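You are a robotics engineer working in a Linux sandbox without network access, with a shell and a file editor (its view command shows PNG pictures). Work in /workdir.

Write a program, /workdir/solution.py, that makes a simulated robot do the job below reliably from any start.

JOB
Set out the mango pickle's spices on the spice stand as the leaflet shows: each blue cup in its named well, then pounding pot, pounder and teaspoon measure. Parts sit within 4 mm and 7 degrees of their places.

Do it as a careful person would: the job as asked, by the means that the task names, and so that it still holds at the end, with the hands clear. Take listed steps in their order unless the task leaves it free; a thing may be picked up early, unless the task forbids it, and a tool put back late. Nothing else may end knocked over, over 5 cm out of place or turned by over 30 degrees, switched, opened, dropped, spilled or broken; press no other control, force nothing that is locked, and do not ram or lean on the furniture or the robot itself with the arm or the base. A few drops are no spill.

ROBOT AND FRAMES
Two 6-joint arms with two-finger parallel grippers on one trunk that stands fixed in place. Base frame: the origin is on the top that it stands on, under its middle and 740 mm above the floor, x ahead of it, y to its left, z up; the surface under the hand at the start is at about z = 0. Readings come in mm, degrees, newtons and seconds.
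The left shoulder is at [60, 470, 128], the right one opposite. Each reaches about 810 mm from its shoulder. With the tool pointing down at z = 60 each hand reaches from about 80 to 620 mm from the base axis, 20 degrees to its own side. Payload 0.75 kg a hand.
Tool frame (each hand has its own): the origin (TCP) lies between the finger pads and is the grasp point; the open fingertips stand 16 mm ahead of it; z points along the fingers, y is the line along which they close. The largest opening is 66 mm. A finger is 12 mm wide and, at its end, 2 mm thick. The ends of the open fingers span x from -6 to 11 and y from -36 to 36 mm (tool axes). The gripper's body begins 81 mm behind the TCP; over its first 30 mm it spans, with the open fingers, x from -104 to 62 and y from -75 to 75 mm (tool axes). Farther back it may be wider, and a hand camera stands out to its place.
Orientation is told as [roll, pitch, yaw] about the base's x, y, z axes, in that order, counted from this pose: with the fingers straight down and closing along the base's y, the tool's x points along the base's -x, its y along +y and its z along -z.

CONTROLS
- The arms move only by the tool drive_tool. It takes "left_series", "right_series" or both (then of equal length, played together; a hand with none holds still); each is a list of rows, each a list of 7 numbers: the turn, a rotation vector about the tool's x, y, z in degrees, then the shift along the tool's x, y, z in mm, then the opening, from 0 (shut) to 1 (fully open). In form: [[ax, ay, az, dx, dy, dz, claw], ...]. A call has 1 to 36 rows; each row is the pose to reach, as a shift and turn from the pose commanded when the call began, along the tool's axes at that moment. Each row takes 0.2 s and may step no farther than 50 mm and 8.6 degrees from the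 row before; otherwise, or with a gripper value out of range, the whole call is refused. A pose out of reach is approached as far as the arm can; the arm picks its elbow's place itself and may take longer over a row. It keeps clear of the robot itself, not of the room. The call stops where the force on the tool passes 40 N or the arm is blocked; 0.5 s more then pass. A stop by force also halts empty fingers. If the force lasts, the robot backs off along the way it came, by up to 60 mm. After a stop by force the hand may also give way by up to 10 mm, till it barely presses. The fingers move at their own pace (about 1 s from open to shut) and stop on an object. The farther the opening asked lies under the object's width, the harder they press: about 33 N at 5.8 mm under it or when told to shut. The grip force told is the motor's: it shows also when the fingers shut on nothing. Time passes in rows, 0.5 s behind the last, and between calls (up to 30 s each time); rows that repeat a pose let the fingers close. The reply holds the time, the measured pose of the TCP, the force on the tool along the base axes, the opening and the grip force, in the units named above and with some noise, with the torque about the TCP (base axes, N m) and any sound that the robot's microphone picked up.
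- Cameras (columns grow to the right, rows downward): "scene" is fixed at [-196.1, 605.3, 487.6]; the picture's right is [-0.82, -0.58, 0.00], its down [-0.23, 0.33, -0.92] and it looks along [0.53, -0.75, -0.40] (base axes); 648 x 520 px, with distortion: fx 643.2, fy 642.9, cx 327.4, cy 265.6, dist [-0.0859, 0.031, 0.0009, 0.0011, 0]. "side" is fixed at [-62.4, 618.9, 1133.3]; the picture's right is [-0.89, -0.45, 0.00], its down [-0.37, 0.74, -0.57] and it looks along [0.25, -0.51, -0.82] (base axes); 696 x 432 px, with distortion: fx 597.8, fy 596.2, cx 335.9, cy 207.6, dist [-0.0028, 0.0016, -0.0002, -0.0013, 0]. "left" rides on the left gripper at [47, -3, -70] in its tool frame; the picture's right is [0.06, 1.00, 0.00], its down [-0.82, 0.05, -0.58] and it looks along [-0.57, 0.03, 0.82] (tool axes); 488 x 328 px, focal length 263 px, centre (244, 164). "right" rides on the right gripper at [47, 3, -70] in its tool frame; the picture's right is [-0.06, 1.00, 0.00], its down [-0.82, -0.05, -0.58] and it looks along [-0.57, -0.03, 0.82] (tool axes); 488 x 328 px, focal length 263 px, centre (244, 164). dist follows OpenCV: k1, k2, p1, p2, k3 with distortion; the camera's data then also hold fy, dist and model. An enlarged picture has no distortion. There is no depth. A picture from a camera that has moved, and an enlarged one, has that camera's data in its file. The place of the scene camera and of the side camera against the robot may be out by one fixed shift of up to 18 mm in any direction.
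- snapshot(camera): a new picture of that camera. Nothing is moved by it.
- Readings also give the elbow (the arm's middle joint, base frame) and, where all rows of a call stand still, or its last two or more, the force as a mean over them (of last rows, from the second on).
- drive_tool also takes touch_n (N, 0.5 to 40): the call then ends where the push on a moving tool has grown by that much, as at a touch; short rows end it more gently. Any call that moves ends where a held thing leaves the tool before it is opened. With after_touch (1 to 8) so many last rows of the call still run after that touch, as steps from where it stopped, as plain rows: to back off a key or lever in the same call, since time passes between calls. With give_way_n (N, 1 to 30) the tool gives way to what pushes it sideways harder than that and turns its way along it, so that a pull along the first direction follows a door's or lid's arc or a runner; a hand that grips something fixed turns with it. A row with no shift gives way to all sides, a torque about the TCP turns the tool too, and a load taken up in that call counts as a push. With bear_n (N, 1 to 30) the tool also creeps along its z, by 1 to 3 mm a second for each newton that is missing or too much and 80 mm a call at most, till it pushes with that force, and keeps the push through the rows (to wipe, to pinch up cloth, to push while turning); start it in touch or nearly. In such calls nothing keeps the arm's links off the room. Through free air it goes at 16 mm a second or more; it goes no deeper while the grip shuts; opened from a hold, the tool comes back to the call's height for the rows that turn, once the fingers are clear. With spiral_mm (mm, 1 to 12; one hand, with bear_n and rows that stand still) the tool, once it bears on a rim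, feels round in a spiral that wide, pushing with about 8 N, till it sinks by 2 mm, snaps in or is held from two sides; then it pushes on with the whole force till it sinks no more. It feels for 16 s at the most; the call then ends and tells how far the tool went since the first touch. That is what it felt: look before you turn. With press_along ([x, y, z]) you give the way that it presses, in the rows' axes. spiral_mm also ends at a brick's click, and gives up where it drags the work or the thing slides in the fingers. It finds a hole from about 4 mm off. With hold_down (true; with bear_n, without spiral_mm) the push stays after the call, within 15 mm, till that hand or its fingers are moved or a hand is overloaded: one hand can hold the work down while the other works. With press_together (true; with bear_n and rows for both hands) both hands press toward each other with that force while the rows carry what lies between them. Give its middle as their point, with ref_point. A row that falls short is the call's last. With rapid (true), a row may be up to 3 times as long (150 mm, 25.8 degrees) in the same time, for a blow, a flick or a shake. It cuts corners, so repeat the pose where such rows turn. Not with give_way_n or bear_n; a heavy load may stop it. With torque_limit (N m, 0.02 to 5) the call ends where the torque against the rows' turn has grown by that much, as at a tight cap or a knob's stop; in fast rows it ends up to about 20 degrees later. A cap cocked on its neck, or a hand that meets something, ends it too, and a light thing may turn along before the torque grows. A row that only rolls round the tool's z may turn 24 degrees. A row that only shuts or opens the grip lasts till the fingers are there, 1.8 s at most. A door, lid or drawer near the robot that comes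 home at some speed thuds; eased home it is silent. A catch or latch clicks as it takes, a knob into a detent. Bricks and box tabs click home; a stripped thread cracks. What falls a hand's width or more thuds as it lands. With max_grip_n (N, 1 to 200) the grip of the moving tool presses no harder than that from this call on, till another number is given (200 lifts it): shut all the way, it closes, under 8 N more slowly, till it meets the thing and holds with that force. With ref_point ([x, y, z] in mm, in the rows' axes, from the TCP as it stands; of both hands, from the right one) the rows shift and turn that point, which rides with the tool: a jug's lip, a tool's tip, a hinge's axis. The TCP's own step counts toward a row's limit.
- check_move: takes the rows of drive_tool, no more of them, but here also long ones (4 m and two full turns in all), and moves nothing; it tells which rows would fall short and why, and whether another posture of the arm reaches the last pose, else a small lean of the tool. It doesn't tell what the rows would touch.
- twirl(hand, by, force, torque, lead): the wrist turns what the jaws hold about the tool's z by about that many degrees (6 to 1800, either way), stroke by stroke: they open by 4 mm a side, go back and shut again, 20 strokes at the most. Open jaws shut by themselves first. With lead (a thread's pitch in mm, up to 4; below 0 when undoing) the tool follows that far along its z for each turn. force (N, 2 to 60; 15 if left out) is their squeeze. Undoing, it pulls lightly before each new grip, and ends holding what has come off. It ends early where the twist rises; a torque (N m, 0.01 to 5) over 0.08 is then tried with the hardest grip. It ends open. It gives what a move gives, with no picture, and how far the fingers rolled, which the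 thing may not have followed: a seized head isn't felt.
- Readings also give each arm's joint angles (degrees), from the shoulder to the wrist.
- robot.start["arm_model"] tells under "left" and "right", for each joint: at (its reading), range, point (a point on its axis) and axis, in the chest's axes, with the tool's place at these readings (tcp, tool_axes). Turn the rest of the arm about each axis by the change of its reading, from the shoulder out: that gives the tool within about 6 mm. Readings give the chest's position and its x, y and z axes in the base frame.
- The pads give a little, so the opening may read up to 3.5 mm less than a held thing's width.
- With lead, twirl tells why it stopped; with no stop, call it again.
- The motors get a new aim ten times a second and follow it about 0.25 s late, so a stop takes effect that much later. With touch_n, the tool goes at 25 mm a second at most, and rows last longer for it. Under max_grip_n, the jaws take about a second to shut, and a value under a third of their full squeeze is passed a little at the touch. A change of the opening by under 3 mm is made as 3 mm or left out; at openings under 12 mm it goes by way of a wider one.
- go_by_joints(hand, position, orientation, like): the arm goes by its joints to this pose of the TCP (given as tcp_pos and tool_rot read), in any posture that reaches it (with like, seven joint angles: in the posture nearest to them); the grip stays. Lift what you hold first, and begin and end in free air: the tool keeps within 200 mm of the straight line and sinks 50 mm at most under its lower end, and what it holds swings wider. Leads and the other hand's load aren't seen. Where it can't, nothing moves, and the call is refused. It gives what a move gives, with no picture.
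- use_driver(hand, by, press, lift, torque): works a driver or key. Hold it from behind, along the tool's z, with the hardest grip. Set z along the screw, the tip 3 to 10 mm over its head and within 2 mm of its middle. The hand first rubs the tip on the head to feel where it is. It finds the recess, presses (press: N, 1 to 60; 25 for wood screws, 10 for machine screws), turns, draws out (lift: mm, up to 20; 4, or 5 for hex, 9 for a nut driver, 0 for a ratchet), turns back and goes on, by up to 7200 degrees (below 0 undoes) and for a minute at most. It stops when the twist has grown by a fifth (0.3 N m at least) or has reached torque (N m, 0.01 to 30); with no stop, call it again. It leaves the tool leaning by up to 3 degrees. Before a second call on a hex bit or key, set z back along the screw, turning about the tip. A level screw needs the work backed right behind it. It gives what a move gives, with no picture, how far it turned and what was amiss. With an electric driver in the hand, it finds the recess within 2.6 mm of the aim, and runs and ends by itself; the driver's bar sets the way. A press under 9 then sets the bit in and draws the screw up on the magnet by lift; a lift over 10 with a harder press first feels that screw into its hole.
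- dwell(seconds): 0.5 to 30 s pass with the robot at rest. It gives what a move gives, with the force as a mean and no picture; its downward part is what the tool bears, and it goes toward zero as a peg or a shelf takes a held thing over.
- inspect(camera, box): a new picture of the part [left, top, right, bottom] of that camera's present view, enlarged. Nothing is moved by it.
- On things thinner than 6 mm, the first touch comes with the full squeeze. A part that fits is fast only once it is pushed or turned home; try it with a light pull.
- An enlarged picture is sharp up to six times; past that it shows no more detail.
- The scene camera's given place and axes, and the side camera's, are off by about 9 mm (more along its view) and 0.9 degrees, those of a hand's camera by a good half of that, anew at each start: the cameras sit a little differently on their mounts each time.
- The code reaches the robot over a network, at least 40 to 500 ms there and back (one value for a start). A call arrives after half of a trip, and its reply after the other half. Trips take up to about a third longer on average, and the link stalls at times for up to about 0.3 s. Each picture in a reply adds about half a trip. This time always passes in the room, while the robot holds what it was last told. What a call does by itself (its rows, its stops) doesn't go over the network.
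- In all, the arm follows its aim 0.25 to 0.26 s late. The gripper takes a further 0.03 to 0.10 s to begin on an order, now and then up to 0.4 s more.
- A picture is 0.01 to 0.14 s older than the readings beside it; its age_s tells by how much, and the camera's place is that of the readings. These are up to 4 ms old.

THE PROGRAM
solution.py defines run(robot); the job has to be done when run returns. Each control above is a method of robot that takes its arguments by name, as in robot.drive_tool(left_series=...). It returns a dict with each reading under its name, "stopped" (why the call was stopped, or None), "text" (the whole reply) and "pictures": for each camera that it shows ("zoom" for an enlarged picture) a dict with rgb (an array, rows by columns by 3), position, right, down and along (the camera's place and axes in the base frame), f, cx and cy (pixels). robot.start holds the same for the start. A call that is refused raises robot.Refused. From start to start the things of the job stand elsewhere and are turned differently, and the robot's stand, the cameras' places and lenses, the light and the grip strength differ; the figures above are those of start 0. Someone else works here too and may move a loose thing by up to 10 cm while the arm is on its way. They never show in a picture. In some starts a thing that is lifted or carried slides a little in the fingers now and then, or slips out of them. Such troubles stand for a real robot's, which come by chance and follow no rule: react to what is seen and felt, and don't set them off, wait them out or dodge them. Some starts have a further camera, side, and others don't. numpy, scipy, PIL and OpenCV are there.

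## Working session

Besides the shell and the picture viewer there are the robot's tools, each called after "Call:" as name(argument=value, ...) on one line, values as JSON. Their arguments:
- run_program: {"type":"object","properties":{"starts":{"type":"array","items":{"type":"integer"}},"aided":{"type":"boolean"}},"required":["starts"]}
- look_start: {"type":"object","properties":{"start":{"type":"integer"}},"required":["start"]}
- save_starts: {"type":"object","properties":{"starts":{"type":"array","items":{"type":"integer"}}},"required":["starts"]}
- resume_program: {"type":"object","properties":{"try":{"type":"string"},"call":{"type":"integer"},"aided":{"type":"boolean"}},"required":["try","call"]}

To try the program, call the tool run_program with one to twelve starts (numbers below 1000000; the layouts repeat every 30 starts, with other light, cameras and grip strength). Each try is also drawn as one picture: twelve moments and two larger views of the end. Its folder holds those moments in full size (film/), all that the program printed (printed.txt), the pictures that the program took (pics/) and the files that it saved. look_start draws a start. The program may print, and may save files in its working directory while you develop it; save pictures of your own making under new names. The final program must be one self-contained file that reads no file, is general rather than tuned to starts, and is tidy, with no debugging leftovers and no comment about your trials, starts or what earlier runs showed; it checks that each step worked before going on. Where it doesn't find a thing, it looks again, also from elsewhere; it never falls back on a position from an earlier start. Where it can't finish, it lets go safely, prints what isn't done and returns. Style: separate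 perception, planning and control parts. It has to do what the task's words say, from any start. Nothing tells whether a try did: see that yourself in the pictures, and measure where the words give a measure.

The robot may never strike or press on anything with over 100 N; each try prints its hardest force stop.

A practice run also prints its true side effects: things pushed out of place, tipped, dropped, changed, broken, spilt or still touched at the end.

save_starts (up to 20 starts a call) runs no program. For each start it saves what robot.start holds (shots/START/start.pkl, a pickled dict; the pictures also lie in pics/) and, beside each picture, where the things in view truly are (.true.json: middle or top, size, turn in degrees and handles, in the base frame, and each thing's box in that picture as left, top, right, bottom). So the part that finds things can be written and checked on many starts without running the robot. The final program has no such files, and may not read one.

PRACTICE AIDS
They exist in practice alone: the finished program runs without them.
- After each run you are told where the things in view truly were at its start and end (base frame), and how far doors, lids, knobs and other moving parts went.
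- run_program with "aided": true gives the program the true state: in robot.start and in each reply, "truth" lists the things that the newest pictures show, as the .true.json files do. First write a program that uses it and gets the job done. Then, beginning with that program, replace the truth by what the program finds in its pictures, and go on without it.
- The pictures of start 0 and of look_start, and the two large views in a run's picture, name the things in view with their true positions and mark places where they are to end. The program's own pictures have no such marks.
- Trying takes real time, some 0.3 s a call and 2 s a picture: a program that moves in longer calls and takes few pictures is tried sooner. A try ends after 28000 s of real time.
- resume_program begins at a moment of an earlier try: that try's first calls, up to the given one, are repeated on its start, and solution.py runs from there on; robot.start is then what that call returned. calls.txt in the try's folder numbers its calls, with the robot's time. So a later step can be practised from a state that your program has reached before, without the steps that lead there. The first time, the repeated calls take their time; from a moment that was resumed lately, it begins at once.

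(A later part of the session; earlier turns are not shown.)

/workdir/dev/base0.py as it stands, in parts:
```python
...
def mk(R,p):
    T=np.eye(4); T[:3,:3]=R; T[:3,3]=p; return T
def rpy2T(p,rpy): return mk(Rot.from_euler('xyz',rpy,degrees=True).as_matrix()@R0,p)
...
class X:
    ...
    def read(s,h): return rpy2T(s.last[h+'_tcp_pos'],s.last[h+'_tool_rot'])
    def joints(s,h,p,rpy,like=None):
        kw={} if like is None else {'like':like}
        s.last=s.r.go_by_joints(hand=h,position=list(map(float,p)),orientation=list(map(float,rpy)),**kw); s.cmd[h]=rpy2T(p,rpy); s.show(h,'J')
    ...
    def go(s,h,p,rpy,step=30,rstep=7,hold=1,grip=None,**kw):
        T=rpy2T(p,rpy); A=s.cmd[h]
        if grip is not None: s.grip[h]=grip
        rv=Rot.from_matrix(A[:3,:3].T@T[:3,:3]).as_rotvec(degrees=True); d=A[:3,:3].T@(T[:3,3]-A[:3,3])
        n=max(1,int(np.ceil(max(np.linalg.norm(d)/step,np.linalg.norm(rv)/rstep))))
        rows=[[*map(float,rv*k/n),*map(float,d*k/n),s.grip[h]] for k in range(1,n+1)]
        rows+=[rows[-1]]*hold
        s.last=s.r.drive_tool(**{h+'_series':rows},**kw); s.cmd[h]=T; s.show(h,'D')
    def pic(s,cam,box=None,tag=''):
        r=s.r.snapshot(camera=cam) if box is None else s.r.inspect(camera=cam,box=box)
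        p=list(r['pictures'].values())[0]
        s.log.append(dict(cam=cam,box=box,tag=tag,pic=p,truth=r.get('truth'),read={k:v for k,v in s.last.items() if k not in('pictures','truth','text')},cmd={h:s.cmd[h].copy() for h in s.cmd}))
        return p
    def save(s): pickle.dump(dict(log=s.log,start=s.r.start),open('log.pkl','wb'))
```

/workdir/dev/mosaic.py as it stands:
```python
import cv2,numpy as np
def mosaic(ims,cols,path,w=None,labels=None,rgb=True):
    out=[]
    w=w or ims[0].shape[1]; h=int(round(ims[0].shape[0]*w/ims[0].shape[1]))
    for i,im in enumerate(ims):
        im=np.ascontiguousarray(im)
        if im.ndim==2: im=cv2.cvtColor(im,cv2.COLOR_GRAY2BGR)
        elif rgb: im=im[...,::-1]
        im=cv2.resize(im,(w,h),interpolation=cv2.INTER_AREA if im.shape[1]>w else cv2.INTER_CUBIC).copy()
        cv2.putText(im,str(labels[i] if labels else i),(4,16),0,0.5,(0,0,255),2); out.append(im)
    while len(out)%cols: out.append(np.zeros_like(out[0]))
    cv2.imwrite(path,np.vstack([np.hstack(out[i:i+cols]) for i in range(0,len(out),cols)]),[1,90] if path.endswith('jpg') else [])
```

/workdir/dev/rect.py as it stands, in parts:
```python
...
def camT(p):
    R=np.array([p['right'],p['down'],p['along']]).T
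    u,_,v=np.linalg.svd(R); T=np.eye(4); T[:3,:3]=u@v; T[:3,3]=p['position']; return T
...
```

View /workdir/view/a.jpg

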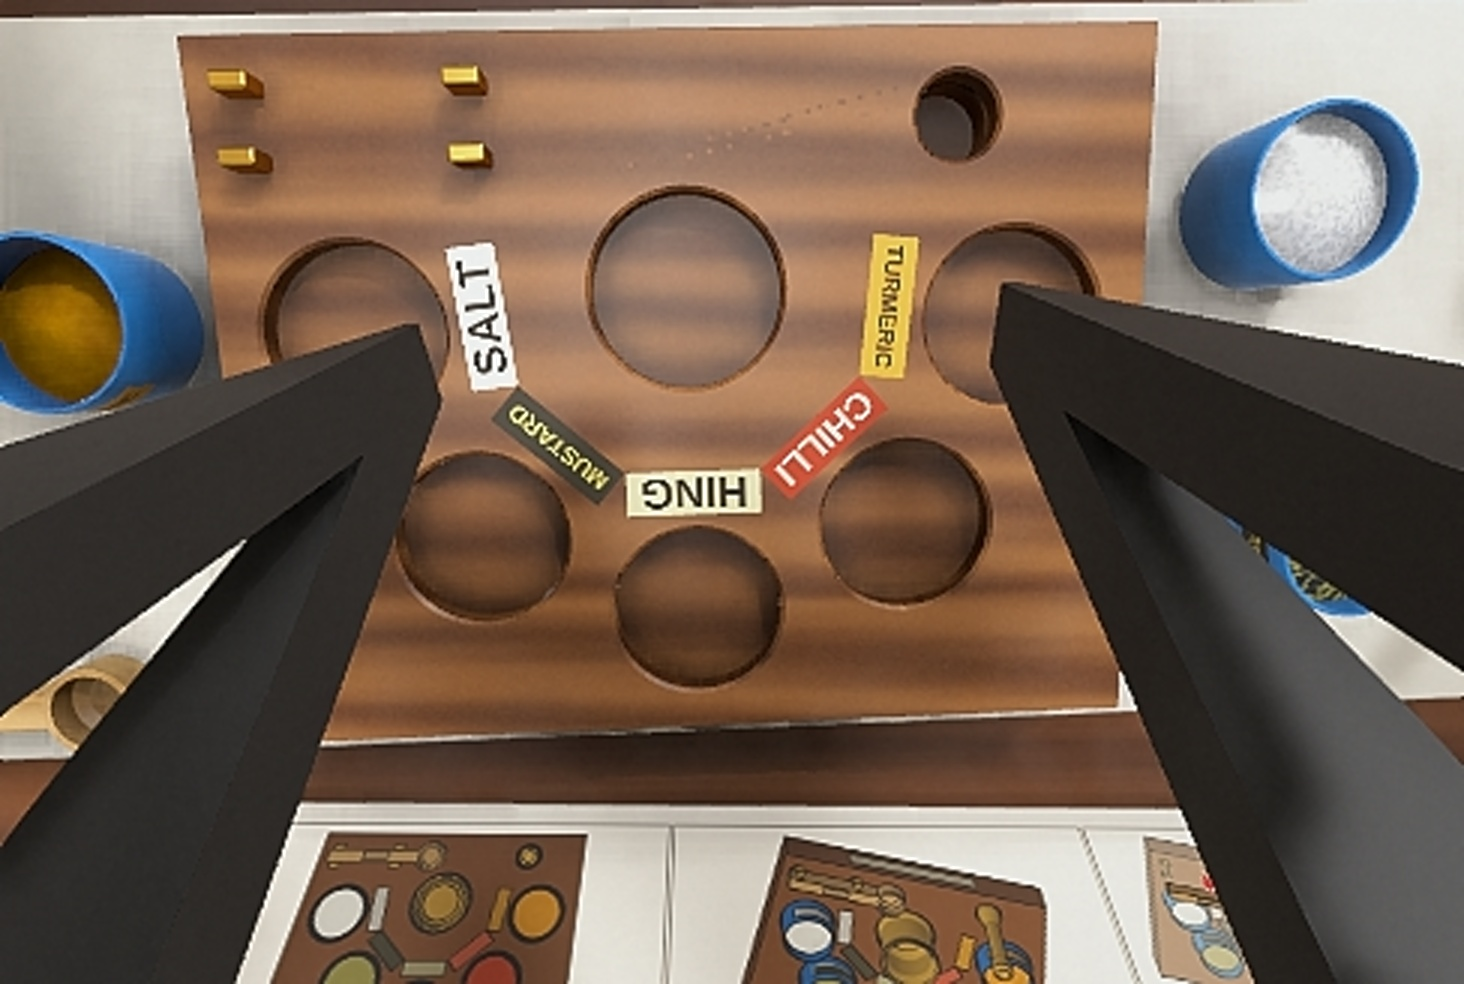

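```bash
cd /workdir/dev; cat > m1.py <<'E'
from rect import *
L=pickle.load(open('../runs/004_start0/log.pkl','rb'))['log']
h=lambda p:np.array([p[0],p[1],1.])
c4=np.cross(np.cross(h((179,37)),h((222,370))),np.cross(h((1117,706)),h((325,740)))); c4=c4[:2]/c4[2]
src=np.array([(179,37),(1158,22),(1117,706),c4],np.float32)
dst=np.array([(-102,-134),(-102,134),(102,134),(102,-134)],np.float32)
H=cv2.getPerspectiveTransform(src,dst)
def f(pts): return cv2.perspectiveTransform(np.array(pts,np.float32)[None],H)[0].round(1)
for n,pts in dict(salt=[(445,246),(493,242),(519,386),(472,390)],must=[(517,388),(625,477),(602,505),(492,416)],hing=[(626,473),(761,469),(762,512),(628,516)],chil=[(760,470),(863,378),(887,405),(785,499)],turm=[(873,235),(919,236),(905,379),(860,376)],
  pot=[(687,183),(787,285),(687,390),(586,288)],hole=[(960,65),(1003,113),(957,162),(913,115)],hingw=[(700,526),(784,606),(698,690),(613,608)],chw=[(910,437),(993,518),(903,606),(820,522)],saltw=[(352,237),(449,335),(260,328)],tw=[(1020,222),(922,320)]).items():
    q=f(pts); print(n,q.tolist(),q.mean(0))
p=L[6]['pic']
K=np.array([[p['f'],0,p['cx']],[0,p['f'],p['cy']],[0,0,1]])
ok,r,t=cv2.solvePnP(np.c_[dst+[330,-67],np.full(4,34)].astype(float),(src/3).astype(float),K,None)
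R=cv2.Rodrigues(r)[0].T; print(-R@t.ravel(),p['position']); 
from scipy.spatial.transform import Rotation as Rot
print(Rot.from_matrix(R@camT(p)[:3,:3].T).as_rotvec(degrees=True))
E
python3 m1.py
```

```text
salt [[-46.099998474121094, -67.9000015258789], [-46.79999923706055, -54.29999923706055], [-6.0, -49.79999923706055], [-5.300000190734863, -63.400001525878906]] [-26.05 -58.85]
must [[-5.5, -50.400001525878906], [21.899999618530273, -20.200000762939453], [30.299999237060547, -27.5], [2.5, -58.20000076293945]] [ 12.299999 -39.075   ]
hing [[20.700000762939453, -19.799999237060547], [20.899999618530273, 20.600000381469727], [34.099998474121094, 20.700000762939453], [33.900001525878906, -19.799999237060547]] [27.4         0.42500067]
chil [[21.200000762939453, 20.299999237060547], [-5.400000095367432, 51.400001525878906], [2.799999952316284, 58.599998474121094], [30.299999237060547, 27.700000762939453]] [12.225    39.499996]
turm [[-46.29999923706055, 54.099998474121094], [-45.70000076293945, 67.5], [-4.800000190734863, 63.900001525878906], [-6.0, 50.5]] [-25.7  59. ]
pot [[-61.70000076293945, 1.100000023841858], [-32.900001525878906, 29.100000381469727], [-3.4000000953674316, -0.800000011920929], [-33.5, -28.799999237060547]] [-32.875        0.15000057]
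hole [[-91.5999984741211, 78.30000305175781], [-78.80000305175781, 90.9000015258789], [-65.80000305175781, 78.0999984741211], [-78.69999694824219, 65.30000305175781]] [-78.725    78.15001]
hingw [[37.79999923706055, 1.7999999523162842], [64.0999984741211, 27.0], [90.5999984741211, -0.5], [62.70000076293945, -25.700000762939453]] [63.8        0.6499996]
chw [[12.600000381469727, 65.5999984741211], [38.5, 91.69999694824219], [65.5999984741211, 64.0999984741211], [37.79999923706055, 38.29999923706055]] [38.625    64.924995]
saltw [[-49.099998474121094, -93.5], [-21.200000762939453, -68.80000305175781], [-24.700000762939453, -121.9000015258789]] [-31.666666 -94.73334 ]
tw [[-49.0, 96.9000015258789], [-21.899999618530273, 68.69999694824219]] [-35.45  82.8 ]
[318.21107318 -62.59414781 268.68807745] [316.5 -62.3 275.4]
[ 4.72502374 -0.1244814   1.98970317]
```

```bash
cd /workdir/dev; cat > kin0.py <<'E'
def Rx(a): c,s=np.cos(a),np.sin(a); return np.array([[1,0,0],[0,c,-s],[0,s,c]])
def Ry(a): c,s=np.cos(a),np.sin(a); return np.array([[c,0,s],[0,1,0],[-s,0,c]])
def Rz(a): c,s=np.cos(a),np.sin(a); return np.array([[c,-s,0],[s,c,0],[0,0,1]])
CT=np.array([[0,0,1.],[0,1,0],[-1,0,0]])
SH={'left':np.array([60,470,128.]),'right':np.array([60,-470,128.])}
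def q6(h,q):
    s=1 if h=='right' else -1
    return np.radians([s*q[0],q[1],q[3],s*q[4],q[5],s*q[6]])
def fk(h,q):
    A=Rz(q[0])@Ry(q[1]); e=SH[h]+A@[60,0,300]; B=A@Ry(q[2]-np.pi/2); w=e+B@[300,0,0]
    R=B@Rx(q[3])@Ry(q[4])@Rx(q[5])@CT
    return mk(R,w+200*R[:,2])
def ik(h,T):
    w=T[:3,3]-200*T[:3,2]-SH[h]; a=np.arctan2(w[1],w[0]); r=np.hypot(w[0],w[1]); d=np.linalg.norm(w); l1=np.hypot(60,300); o=np.arctan2(60,300)
    if d>604: return None,d
    q2=np.arctan2(r,w[2])-np.arccos((l1*l1+d*d-300**2)/(2*l1*d))-o
    q3=np.pi-np.arccos((l1*l1+300**2-d*d)/(2*l1*300))+o
    M=(Rz(a)@Ry(q2+q3-np.pi/2)).T@T[:3,:3]@CT.T
    return np.array([a,q2,q3,np.arctan2(M[1,0],-M[2,0]),np.arccos(M[0,0]),np.arctan2(M[0,1],M[0,2])]),d
E
cat > e2.py <<'E'
def go_yaw(x,h,p,yaw,pitch,**kw):
    # keep q7 in range by moving in two legs if needed
    cur=x.yaw[h]; n=int(np.ceil(abs(yaw-cur)/150+1e-6)); p0=x.cmd[h][:3,3].copy()
    for k in range(1,n+1):
        x.go(h,p0+(np.array(p)-p0)*k/n,[0,pitch,cur+(yaw-cur)*k/n],**kw)
    x.yaw[h]=yaw
def run(robot):
    x=X(robot); x.show=lambda *a:None
    tr={t['name']:t for t in robot.start['truth']} if isinstance(robot.start['truth'],list) else {t['name']:t for t in robot.start['truth']['things']}
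    c=np.array(tr['brass pounder']['centre'][:2])-[40,285]
    rng=np.random.default_rng(int(abs(robot.start['left_tcp_pos'][0]*10)))
    x.yaw={'left':0,'right':0}
    x.joints('left',[300,470,280],[0,0,0]); x.joints('right',[300,-470,280],[0,0,0])
    for h,s in (('right',-1),('left',1)):
        x.go(h,[c[0]-20,s*250,200],[0,0,0])
        n=0
        while n<36:
            p=np.array([c[0]+rng.uniform(-90,70),c[1]+s*rng.uniform(-90,300),rng.uniform(90,200)])
            if np.hypot(*p[:2])<190: continue
            if p[1]-c[1]>150 or (h=='left' and x.cmd[h][1,3]-c[1]>150): p[2]=max(p[2],165)
            d=c+[-10,0]-p[:2]; yaw=np.degrees(np.arctan2(d[1],d[0]))+rng.uniform(-20,20)
            if np.linalg.norm(d)<50: yaw=rng.uniform(-180,180)
            pitch=rng.choice([0,0,0,15,-10])
            T=rpy2T(p,[0,pitch,yaw]); q,dd=ik(h,T)
            if q is None or dd>585 or abs(q[5])>np.radians(160) or q[4]>np.radians(120): continue
            a=np.degrees(q[0]); yaw=a+((yaw-a+180)%360-180)
            if h=='left' and x.cmd[h][2,3]<165 and p[1]-c[1]>150: go_yaw(x,h,[*x.cmd[h][:2,3],170],x.yaw[h],0)
            go_yaw(x,h,p,yaw,pitch,hold=2); x.pic(h,tag='stand'); n+=1
            if x.last['stopped']: print('stopped',x.last['stopped'],p)
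        go_yaw(x,h,[*x.cmd[h][:2,3],200],x.yaw[h],0)
        go_yaw(x,h,[300,s*470,280],0,0)
        for g in (1,0.75,0.5,0.25,0,1):
            x.go(h,[300,s*470,280],[0,-30,0],grip=g,hold=6); x.pic(h,tag='finger')
        x.go(h,[300,s*470,280],[0,0,0])
    x.save()
E
cat base0.py kin0.py e2.py > ../solution.py; python3 - <<'E'
exec(open('base0.py').read()); exec(open('kin0.py').read())
L=pickle.load(open('../runs/004_start0/log.pkl','rb'))
print(type(L['start']['truth']), str(L['start']['truth'])[:200])
for l in L['log'][::3]:
  for h in('left','right'):
    r=l['read']; q=q6(h,r[h+'_joint angles']); T=fk(h,q); M=rpy2T(r[h+'_tcp_pos'],r[h+'_tool_rot'])
    print((T[:3,3]-M[:3,3]).round(1),Rot.from_matrix(T[:3,:3]@M[:3,:3].T).as_rotvec(degrees=True).round(2),np.degrees(ik(h,M)[0]-q).round(2))
E
```

```text
<class 'list'> [{'name': 'turmeric cup', 'centre': [303.0, -247.0, 26.0], 'size': [50.0, 50.0, 36.0], 'yaw': 90.0, 'tilt': 0, 'foot_top_z': [8.0, 44.0]}, {'name': 'chilli cup', 'centre': [335.0, -359.0, 26.0], 'size
[ 0.4 -0.  -0.3] [-0.02  0.03 -0.08] [-0.04 -0.07  0.01  0.03  0.04 -0.11]
[ 0.   0.3 -0.6] [-0.04  0.14 -0.02] [ 0.03 -0.14  0.1  -0.1  -0.06  0.01]
[ 0.5 -0.1 -0.3] [-0.02  0.03 -0.08] [-0.02 -0.1   0.03  0.03  0.04 -0.1 ]
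[-0.3  0.5 -0.5] [-0.03  0.13 -0.01] [-0.01 -0.15  0.13 -0.11 -0.06 -0.01]
[ 0.7 -0.1 -0.1] [-0.02  0.03 -0.08] [-0.03 -0.14  0.11  0.03  0.01 -0.11]
[-0.   0.1 -0.5] [-0.    0.08  0.06] [ 0.   -0.08  0.03 -0.05 -0.02  0.05]
[ 0.7 -0.1 -0.1] [-0.02  0.03 -0.08] [-0.03 -0.14  0.11  0.03  0.01 -0.11]
[-0.   0.1 -0.5] [-0.    0.08  0.06] [ 0.   -0.08  0.03 -0.05 -0.02  0.05]
[ 0.3 -0.4 -0.1] [-0.02  0.03 -0.08] [ 0.05 -0.08  0.04  0.03  0.01 -0.03]
[0.5 0.6 0.1] [ 0.09 -0.06  0.05] [ 0.03 -0.05  0.1   0.01  0.06  0.07]
[ 0.5 -0.5 -0. ] [-0.02 -0.07 -0.08] [ 0.08 -0.06  0.05  0.    0.08 -0.  ]
[ 0.9  0.3 -0.2] [-0.05 -0.06  0.  ] [ 0.04 -0.16  0.14  0.09  0.02 -0.01]
[ 0.5 -0.1 -0.5] [ 0.    0.03 -0.08] [-0.01 -0.1  -0.02  0.    0.09 -0.1 ]
[0.7 0.5 0.3] [ 0.02 -0.1   0.15] [-0.03 -0.07  0.15  0.04  0.01  0.11]
```

Call:
run_program(starts=[0,2,4,8], aided=true)

```text
start 0: the program ran to its end; ended at 234 s after 181 calls; force stops 0; side effects: none; picture: runs/005_start0/film.png
truly, at the start (base frame, mm): turmeric cup middle [303.0, -247.0, 26.0], turned 90.0 degrees; chilli cup middle [335.0, -359.0, 26.0], turned -101.0 degrees; hing cup middle [272.0, 235.0, 26.0], turned -101.0 degrees; mustard cup middle [378.0, 138.0, 26.0], turned -19.0 degrees; salt cup middle [275.0, 119.0, 26.0], turned -153.0 degrees; brass pounding pot middle [237.0, -355.0, 33.0], turned -33.0 degrees; brass pounder middle [370.0, 218.0, 61.0], turned -90.0 degrees; teaspoon measure middle [426.0, -311.0, 16.0], turned -90.0 degrees; spice stand middle [330.0, -67.0, 29.0], turned -90.0 degrees; spice work board middle [330.0, -67.0, 14.0], turned -90.0 degrees; spice stand leaflet middle [579.0, -35.0, 133.0], turned -93.0 degrees
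truly, at the end (base frame, mm): turmeric cup middle [303.0, -247.0, 26.0], turned 90.0 degrees; chilli cup middle [335.0, -359.0, 26.0], turned -101.0 degrees; hing cup middle [272.0, 235.0, 26.0], turned -101.0 degrees; mustard cup middle [378.0, 138.0, 26.0], turned -19.0 degrees; salt cup middle [275.0, 119.0, 26.0], turned -153.0 degrees; brass pounding pot middle [237.0, -355.0, 33.0], turned -33.0 degrees; brass pounder middle [370.0, 218.0, 61.0], turned -90.0 degrees; teaspoon measure middle [426.0, -311.0, 16.0], turned -90.0 degrees

start 2: the program ran to its end; ended at 345 s after 186 calls; force stops 0; side effects: none; picture: runs/005_start2/film.png
truly, at the start (base frame, mm): turmeric cup middle [277.0, -230.0, 26.0], turned 162.0 degrees; chilli cup middle [285.0, -309.0, 26.0], turned -101.0 degrees; hing cup middle [261.0, 261.0, 26.0], turned -86.0 degrees; mustard cup middle [353.0, 182.0, 26.0], turned -29.0 degrees; salt cup middle [208.0, 183.0, 26.0], turned -74.0 degrees; brass pounding pot middle [165.0, -321.0, 33.0], turned 146.0 degrees; brass pounder middle [320.0, 268.0, 61.0], turned -90.0 degrees; teaspoon measure middle [376.0, -262.0, 16.0], turned -90.0 degrees; spice stand middle [280.0, -17.0, 29.0], turned -90.0 degrees; spice work board middle [280.0, -17.0, 14.0], turned -90.0 degrees; spice stand leaflet middle [541.0, 18.0, 133.0], turned -95.0 degrees
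truly, at the end (base frame, mm): turmeric cup middle [277.0, -230.0, 26.0], turned 162.0 degrees; chilli cup middle [285.0, -309.0, 26.0], turned -101.0 degrees; hing cup middle [261.0, 261.0, 26.0], turned -86.0 degrees; mustard cup middle [353.0, 182.0, 26.0], turned -29.0 degrees; salt cup middle [208.0, 183.0, 26.0], turned -74.0 degrees; brass pounding pot middle [165.0, -321.0, 33.0], turned 146.0 degrees; brass pounder middle [320.0, 268.0, 61.0], turned -90.0 degrees; teaspoon measure middle [376.0, -262.0, 16.0], turned -90.0 degrees
stopped stopped in row 20 (right hand): the arm was blocked (upper arm on something outside); the commanded pose is now the measured one [ 197.36842123 -307.87548697  175.75733384]

start 4: the program ran to its end; ended at 255 s after 179 calls; force stops 0; side effects: none; picture: runs/005_start4/film.png
truly, at the start (base frame, mm): turmeric cup middle [108.0, -222.0, 26.0], turned -110.0 degrees; chilli cup middle [185.0, -309.0, 26.0], turned -101.0 degrees; hing cup middle [292.0, 244.0, 26.0], turned -129.0 degrees; mustard cup middle [217.0, 192.0, 26.0], turned -177.0 degrees; salt cup middle [110.0, 229.0, 26.0], turned -157.0 degrees; brass pounding pot middle [83.0, -298.0, 33.0], turned -176.0 degrees; brass pounder middle [220.0, 268.0, 61.0], turned -90.0 degrees; teaspoon measure middle [256.0, -244.0, 16.0], turned 90.0 degrees; spice stand leaflet middle [436.0, -45.0, 133.0], turned -95.0 degrees; spice stand middle [180.0, -17.0, 29.0], turned -90.0 degrees; spice work board middle [180.0, -17.0, 14.0], turned -90.0 degrees
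truly, at the end (base frame, mm): turmeric cup middle [108.0, -222.0, 26.0], turned -110.0 degrees; chilli cup middle [185.0, -309.0, 26.0], turned -101.0 degrees; hing cup middle [292.0, 244.0, 26.0], turned -129.0 degrees; mustard cup middle [217.0, 192.0, 26.0], turned -177.0 degrees; salt cup middle [110.0, 229.0, 26.0], turned -157.0 degrees; brass pounding pot middle [83.0, -298.0, 33.0], turned -176.0 degrees; brass pounder middle [220.0, 268.0, 61.0], turned -90.0 degrees; teaspoon measure middle [256.0, -244.0, 16.0], turned 90.0 degrees

start 8: the program ran to its end; ended at 260 s after 184 calls; force stops 0; side effects: none; picture: runs/005_start8/film.png
truly, at the start (base frame, mm): turmeric cup middle [120.0, -204.0, 26.0], turned -33.0 degrees; chilli cup middle [146.0, -314.0, 26.0], turned 5.0 degrees; hing cup middle [338.0, 281.0, 26.0], turned -75.0 degrees; mustard cup middle [287.0, 198.0, 26.0], turned 84.0 degrees; salt cup middle [209.0, 182.0, 26.0], turned -112.0 degrees; brass pounding pot middle [210.0, -233.0, 33.0], turned -9.0 degrees; brass pounder middle [270.0, 268.0, 61.0], turned -90.0 degrees; teaspoon measure middle [292.0, -316.0, 16.0], turned -17.0 degrees; spice stand leaflet middle [495.0, 37.0, 133.0], turned -89.0 degrees
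truly, at the end (base frame, mm): turmeric cup middle [120.0, -204.0, 26.0], turned -33.0 degrees; chilli cup middle [146.0, -314.0, 26.0], turned 5.0 degrees; hing cup middle [338.0, 281.0, 26.0], turned -75.0 degrees; mustard cup middle [287.0, 198.0, 26.0], turned 84.0 degrees; salt cup middle [209.0, 182.0, 26.0], turned -112.0 degrees; brass pounding pot middle [210.0, -233.0, 33.0], turned -9.0 degrees; brass pounder middle [270.0, 268.0, 61.0], turned -90.0 degrees; teaspoon measure middle [292.0, -316.0, 16.0], turned -17.0 degrees; steel tray middle [110.0, 755.0, 11.0], turned -90.0 degrees
```

```bash
cd /workdir/dev; python3 - <<'E'
import pickle,numpy as np
from mosaic import *
for s in (0,2,4,8):
  L=pickle.load(open(f'../runs/005_start{s}/log.pkl','rb'))['log']
  for i,l in enumerate(L):
    r=l['read']; h=l['cam']
    if r['stopped'] or r[h+'_joint angles'][1]<-12: print(s,i,h,r['t'],r[h+'_tcp_pos'],r[h+'_tool_rot'],r[h+'_joint angles'],r[h+'_elbow'],r['stopped'] is not None) if l['tag']=='stand' else 0
E
ls ../runs/005_start2/film; grep -n -B2 -A2 -i "stop" ../runs/005_start2/calls.txt | head
```

```text
0 3 right 20.2 [248.1, -282.1, 125.3] [0.3, 1.1, 63.6] [45.0, -13.1, 0.0, 124.3, -0.1, 69.9, -18.6] [53.2, -477.1, 433.9] False
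0 10 right 35.7 [251.1, -317.1, 180.0] [0.6, 0.7, 79.7] [38.6, -20.3, 0.0, 119.9, 0.0, 81.3, -41.1] [21.9, -500.0, 430.0] False
0 26 right 85.2 [273.7, -320.6, 150.1] [0.5, 0.7, 77.1] [35.1, -15.8, 0.0, 122.0, -0.1, 74.8, -42.0] [40.0, -484.1, 433.1] False
2 1 right 17.8 [236.4, -265.5, 127.9] [0.6, 0.9, 83.9] [49.2, -12.5, 0.0, 123.2, -0.1, 70.4, -34.7] [55.9, -474.8, 433.8] False
2 4 right 26.1 [263.8, -285.1, 172.4] [0.4, 1.0, 71.3] [42.3, -14.0, 0.0, 115.8, -0.2, 79.3, -29.0] [49.0, -480.0, 433.9] False
2 6 right 31.5 [231.2, -268.8, 148.5] [0.3, -9.2, 70.6] [46.5, -21.2, 0.0, 127.4, 4.4, 65.7, -25.6] [24.1, -508.1, 428.9] False
2 13 right 68.9 [193.3, -302.5, 163.6] [1.9, 2.9, 91.9] [51.9, -23.9, 0.0, 126.1, -0.4, 81.2, -40.0] [18.0, -523.0, 426.0] True
2 16 right 77.5 [223.8, -306.6, 76.5] [1.6, -6.9, 82.3] [39.9, -18.6, 0.0, 140.0, 7.1, 54.7, -46.4] [30.1, -494.9, 431.1] False
2 49 left 212.6 [234.4, 267.5, 159.3] [-0.6, 0.7, -76.5] [49.1, -15.0, 0.0, 119.3, 0.2, 76.7, -27.6] [46.8, 485.1, 432.8] False
2 56 left 237.8 [196.1, 235.1, 159.8] [-0.1, 1.0, -66.5] [59.9, -14.1, 0.0, 118.4, 0.0, 76.9, -6.5] [52.1, 482.9, 433.1] False
2 63 left 262.4 [200.4, 244.5, 160.7] [-0.6, -9.1, -87.7] [53.9, -20.9, 0.0, 124.8, 5.9, 69.0, -35.7] [30.1, 511.9, 430.0] False
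2 72 left 292.2 [203.5, 213.4, 162.2] [0.3, -8.8, -54.0] [61.8, -16.3, 0.0, 120.4, -1.5, 67.3, 8.2] [46.8, 494.0, 432.9] False
2 75 left 303.6 [216.5, 266.0, 159.2] [-0.4, 0.9, -74.1] [52.5, -16.9, 0.0, 121.0, 0.0, 76.9, -21.7] [42.1, 494.1, 432.0] False
4 1 right 12.4 [201.2, -252.1, 192.4] [0.8, 0.5, 114.7] [57.0, -17.6, 0.0, 115.3, 0.0, 83.4, -57.7] [40.9, -499.1, 432.1] False
4 6 right 25.6 [178.6, -314.4, 116.5] [0.5, 0.5, 110.8] [52.8, -26.9, 0.0, 137.6, -0.2, 70.0, -57.9] [10.1, -536.1, 423.0] False
4 11 right 37.0 [130.7, -220.9, 130.5] [0.5, 0.8, 97.6] [74.1, -14.9, 0.0, 125.0, 0.1, 70.9, -23.5] [55.1, -489.0, 432.9] False
4 12 right 39.0 [205.4, -299.2, 125.1] [0.5, -9.6, 100.1] [42.1, -25.6, 0.0, 135.5, 9.2, 65.7, -61.5] [3.8, -520.9, 424.0] False
4 15 right 49.2 [160.3, -274.7, 119.3] [0.3, 0.8, 88.7] [62.8, -21.9, 0.0, 133.3, -0.1, 69.5, -25.9] [34.1, -520.0, 428.9] False
4 19 right 58.8 [148.3, -211.4, 177.5] [0.1, 1.8, 78.5] [71.3, -14.0, 0.0, 114.9, -0.1, 81.0, -7.2] [55.1, -483.9, 434.1] False
4 24 right 69.2 [204.6, -289.8, 92.6] [0.8, 0.7, 111.8] [51.4, -17.0, 0.0, 134.8, -0.3, 63.3, -60.2] [41.1, -493.9, 432.1] False
4 34 right 91.0 [107.0, -303.4, 97.3] [0.1, 0.4, 82.9] [74.2, -30.4, 0.0, 143.9, 0.0, 66.9, -8.7] [32.9, -567.0, 417.0] False
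4 43 left 125.9 [98.6, 260.8, 161.8] [0.1, 1.1, -70.1] [79.5, -25.7, 0.0, 127.8, 0.1, 79.1, 9.3] [45.9, 545.0, 424.0] False
4 49 left 144.6 [142.1, 206.9, 158.9] [0.2, 1.3, -75.6] [72.8, -13.2, 0.0, 117.6, -0.2, 76.9, -2.8] [57.2, 480.1, 433.9] False
4 50 left 146.8 [133.9, 268.2, 161.8] [-0.5, -9.3, -101.5] [64.4, -31.4, 0.0, 132.2, 6.2, 72.2, -38.8] [14.1, 565.0, 415.2] False
4 54 left 160.2 [95.3, 232.0, 163.5] [0.1, -9.4, -82.4] [81.5, -27.5, 0.0, 129.2, 0.0, 68.9, -0.9] [47.1, 554.9, 422.0] False
4 56 left 165.9 [121.6, 206.3, 160.5] [0.0, -9.2, -63.0] [78.7, -20.9, 0.0, 124.7, -2.7, 67.4, 16.5] [50.1, 520.1, 430.1] False
4 58 left 171.2 [151.4, 261.1, 167.0] [0.0, -9.2, -73.2] [65.3, -30.0, 0.0, 130.2, 1.3, 70.8, -8.4] [19.1, 560.1, 418.1] False
4 62 left 185.2 [158.5, 215.2, 160.0] [-0.4, 1.0, -82.1] [68.8, -13.8, 0.0, 118.1, 0.1, 76.9, -13.4] [54.9, 482.9, 434.0] False
4 63 left 187.0 [215.8, 205.6, 159.7] [-0.3, -8.9, -83.8] [56.7, -13.2, 0.0, 118.0, 4.6, 67.5, -28.6] [54.0, 478.9, 434.1] False
4 66 left 192.0 [172.8, 273.8, 160.1] [-0.4, 0.7, -91.7] [60.2, -23.1, 0.0, 126.1, -0.1, 77.8, -31.6] [29.0, 524.9, 426.9] False
4 68 left 197.3 [206.7, 245.3, 194.7] [-0.3, 0.9, -84.9] [56.9, -16.1, 0.0, 113.4, -0.2, 83.7, -28.0] [46.0, 492.0, 432.9] False
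4 74 left 225.5 [129.4, 245.6, 162.0] [0.3, 0.9, -76.0] [73.1, -21.5, 0.0, 124.5, -0.4, 77.9, -2.8] [44.2, 522.2, 429.0] False
8 0 right 8.8 [216.4, -302.3, 187.9] [1.1, -8.7, 80.1] [41.5, -28.5, 0.0, 125.1, 6.4, 77.3, -39.8] [-7.9, -530.0, 420.0] False
8 2 right 13.1 [221.0, -263.4, 115.5] [0.5, 0.9, 102.0] [52.4, -13.1, 0.0, 126.4, -0.4, 67.7, -49.5] [54.2, -478.0, 433.9] False
8 19 right 57.5 [221.5, -279.0, 142.7] [0.6, 0.6, 97.0] [49.8, -17.5, 0.0, 124.8, 0.0, 73.5, -47.3] [39.2, -495.1, 432.0] False
8 27 right 82.2 [185.5, -305.7, 147.2] [0.3, 0.5, 90.9] [52.7, -26.7, 0.0, 131.3, -0.1, 76.0, -38.3] [10.8, -534.9, 423.1] False
8 31 right 92.8 [147.2, -290.6, 112.2] [0.1, 0.7, 76.5] [64.2, -25.6, 0.0, 137.6, -0.1, 68.8, -12.3] [27.0, -538.0, 424.0] False
8 33 right 98.9 [223.5, -248.1, 147.2] [0.7, 0.8, 91.4] [53.6, -12.7, 0.0, 119.6, 0.0, 74.3, -37.8] [55.1, -476.1, 434.0] False
8 42 left 131.9 [223.4, 212.2, 162.9] [0.0, -9.4, -75.5] [55.5, -14.3, 0.0, 118.5, 3.4, 67.0, -21.1] [51.0, 484.0, 433.1] False
8 51 left 164.5 [192.7, 222.5, 160.2] [-0.6, 1.0, -95.3] [61.8, -12.3, 0.0, 116.5, -0.1, 77.0, -33.5] [57.0, 474.9, 434.0] False
8 61 left 195.5 [240.2, 266.2, 160.4] [-0.6, 0.5, -99.5] [48.5, -14.2, 0.0, 118.4, -0.1, 76.7, -51.0] [49.0, 482.0, 433.1] False
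8 66 left 208.8 [200.3, 235.8, 161.0] [0.0, 1.0, -70.6] [59.2, -13.9, 0.0, 118.0, -0.2, 77.0, -11.3] [53.0, 482.3, 433.9] False
8 75 left 230.6 [173.7, 243.5, 162.0] [0.0, -9.0, -67.1] [62.8, -24.5, 0.0, 127.3, 0.7, 68.3, -4.5] [28.0, 531.9, 426.0] False
00_0s.png
01_20s.png
02_46s.png
03_64s.png
04_81s.png
05_111s.png
06_137s.png
07_172s.png
08_202s.png
09_238s.png
10_296s.png
11_345s.png
```

View /workdir/runs/005_start2/film.png

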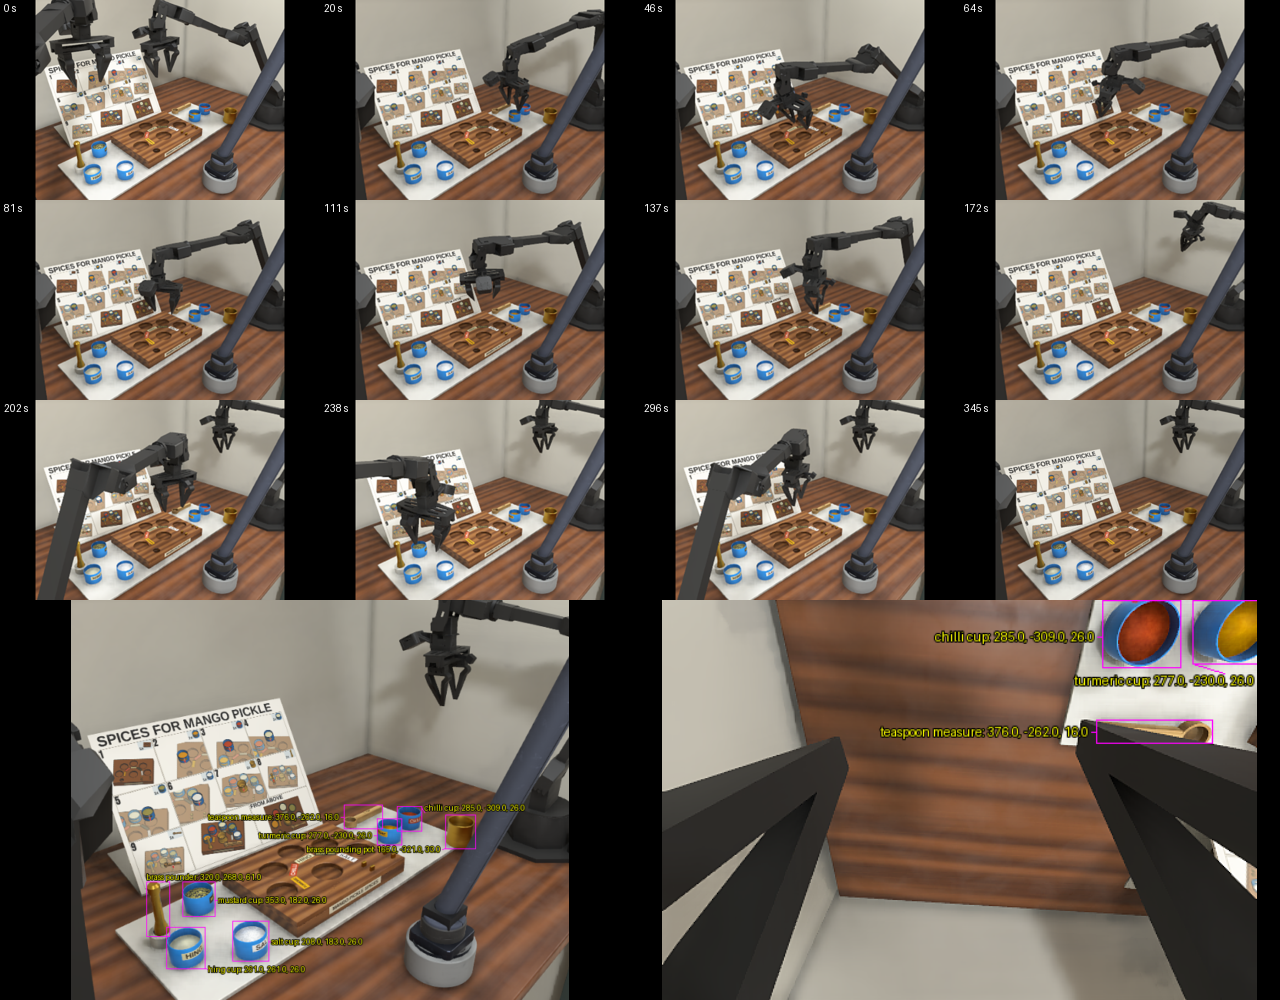

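```bash
cd /workdir/dev; cat > top.py <<'E'
import pickle,cv2,numpy as np,sys
from rect import *
def projd(p,T,P):
    c=(P-T[:3,3])@T[:3,:3]; z=np.where(c[...,2]>1,c[...,2],np.nan); x=c[...,0]/z; y=c[...,1]/z
    if 'dist' in p:
        k1,k2,p1,p2,k3=p['dist']; r=x*x+y*y; d=1+k1*r+k2*r*r
        x,y=x*d+2*p1*x*y+p2*(r+2*x*x),y*d+p1*(r+2*y*y)+2*p2*x*y
    return np.nan_to_num(np.stack([p['cx']+p['f']*x,p['cy']+p.get('fy',p['f'])*y],-1),nan=-1e4)
def top(p,z=0):
    xs=np.arange(900,-300,-3.); ys=np.arange(900,-900,-3.)
    X,Y=np.meshgrid(xs,ys,indexing='ij')
    uv=projd(p,camT(p),np.stack([X,Y,np.full_like(X,z)],-1)).astype(np.float32)
    im=cv2.remap(p['rgb'],uv[...,0],uv[...,1],cv2.INTER_LINEAR)
    for y in (-500,-600,-700,500,600,700): cv2.line(im,(int((900-y)/3),0),(int((900-y)/3),400),(0,255,255),1)
    for x in (0,600,700): cv2.line(im,(0,int((900-x)/3)),(600,int((900-x)/3)),(0,255,255),1)
    return im
if __name__=='__main__':
    ims=[];lab=[]
    for s in (0,1,2,3,5,6,8,9,14,24,27,28):
        P=pickle.load(open(f'../shots/{s}/start.pkl','rb'))['pictures']
        ims.append(top(P['scene'])); lab.append(s)
    mosaic(ims,4,'../view/a.jpg',480,lab)
E
python3 top.py
```

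```text
(no output)
```

View /workdir/view/a.jpg

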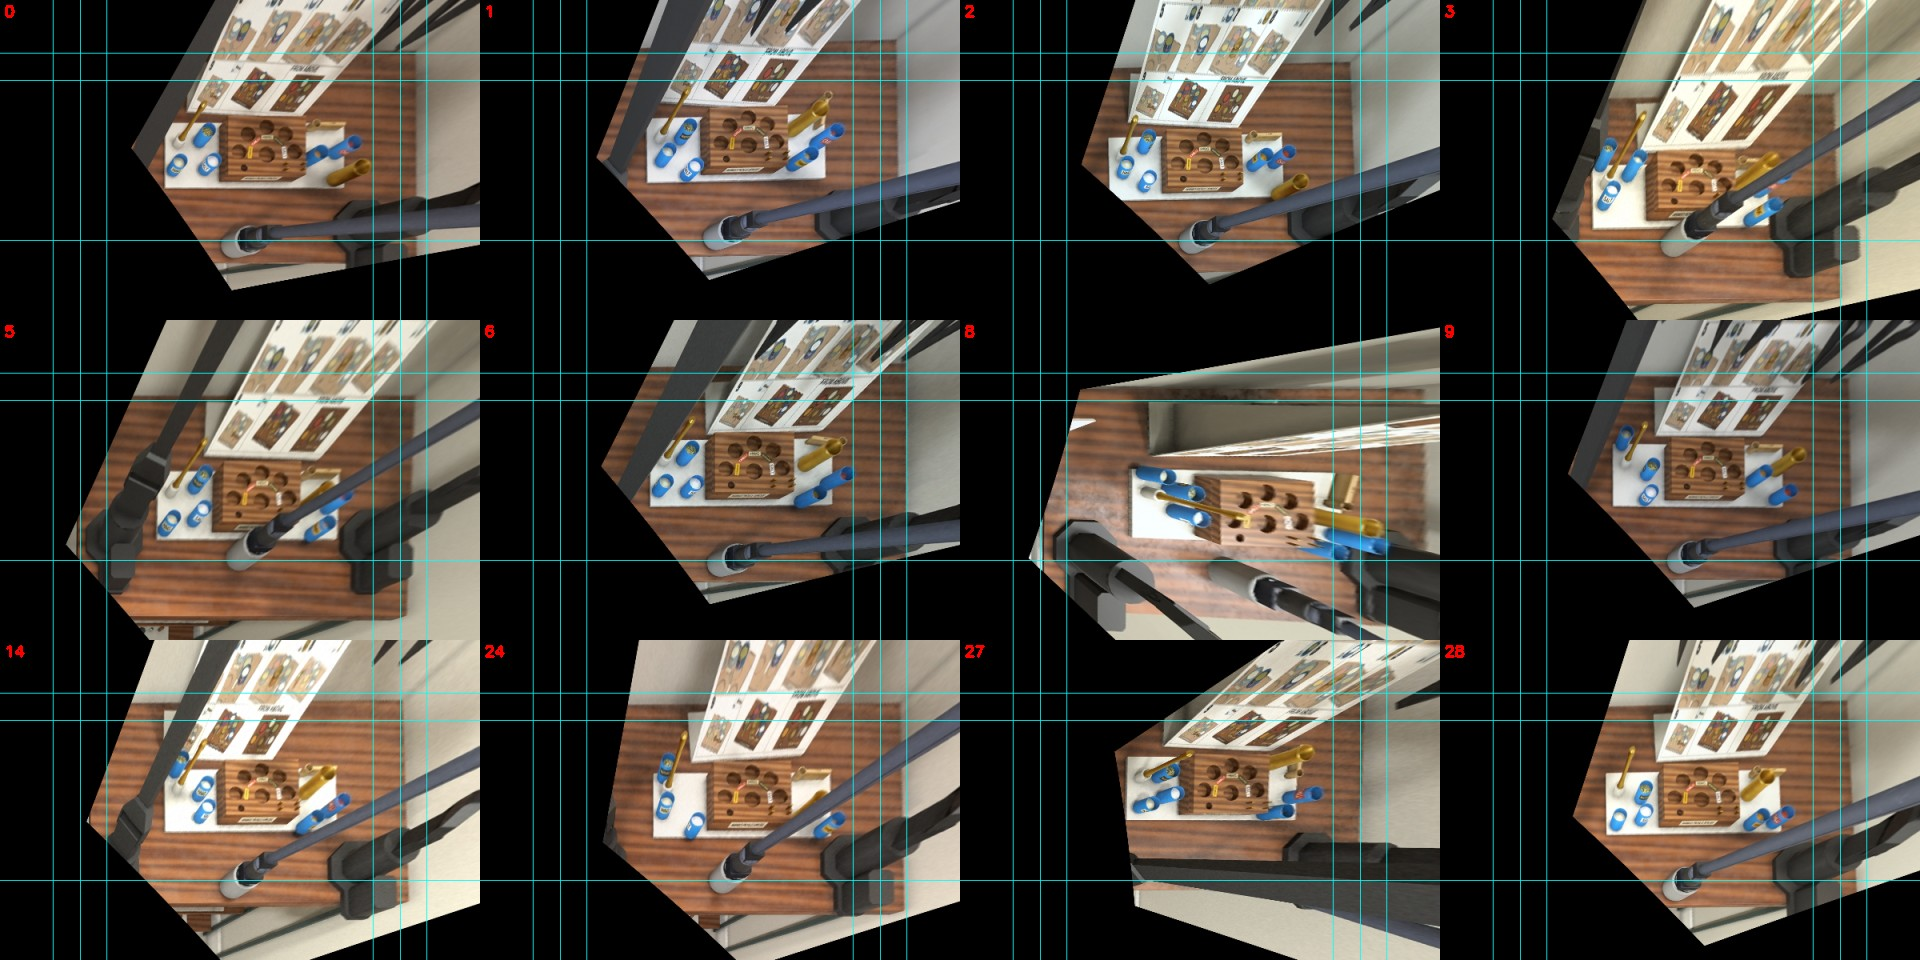

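```bash
cd /workdir/dev; python3 - <<'E'
import pickle,cv2,numpy as np
from mosaic import *
ims=[];lab=[]
for s in (3,5,13,23,26,29):
    P=pickle.load(open(f'../shots/{s}/start.pkl','rb'))['pictures']
    im=P['scene']['rgb'].copy()
    for k in range(0,648,100): cv2.line(im,(k,0),(k,6),(255,0,0),1); cv2.line(im,(642,k),(648,k),(255,0,0),1)
    ims.append(im); lab.append(s)
mosaic(ims,3,'../view/a.jpg',648,lab)
E
```

```text
(no output)
```

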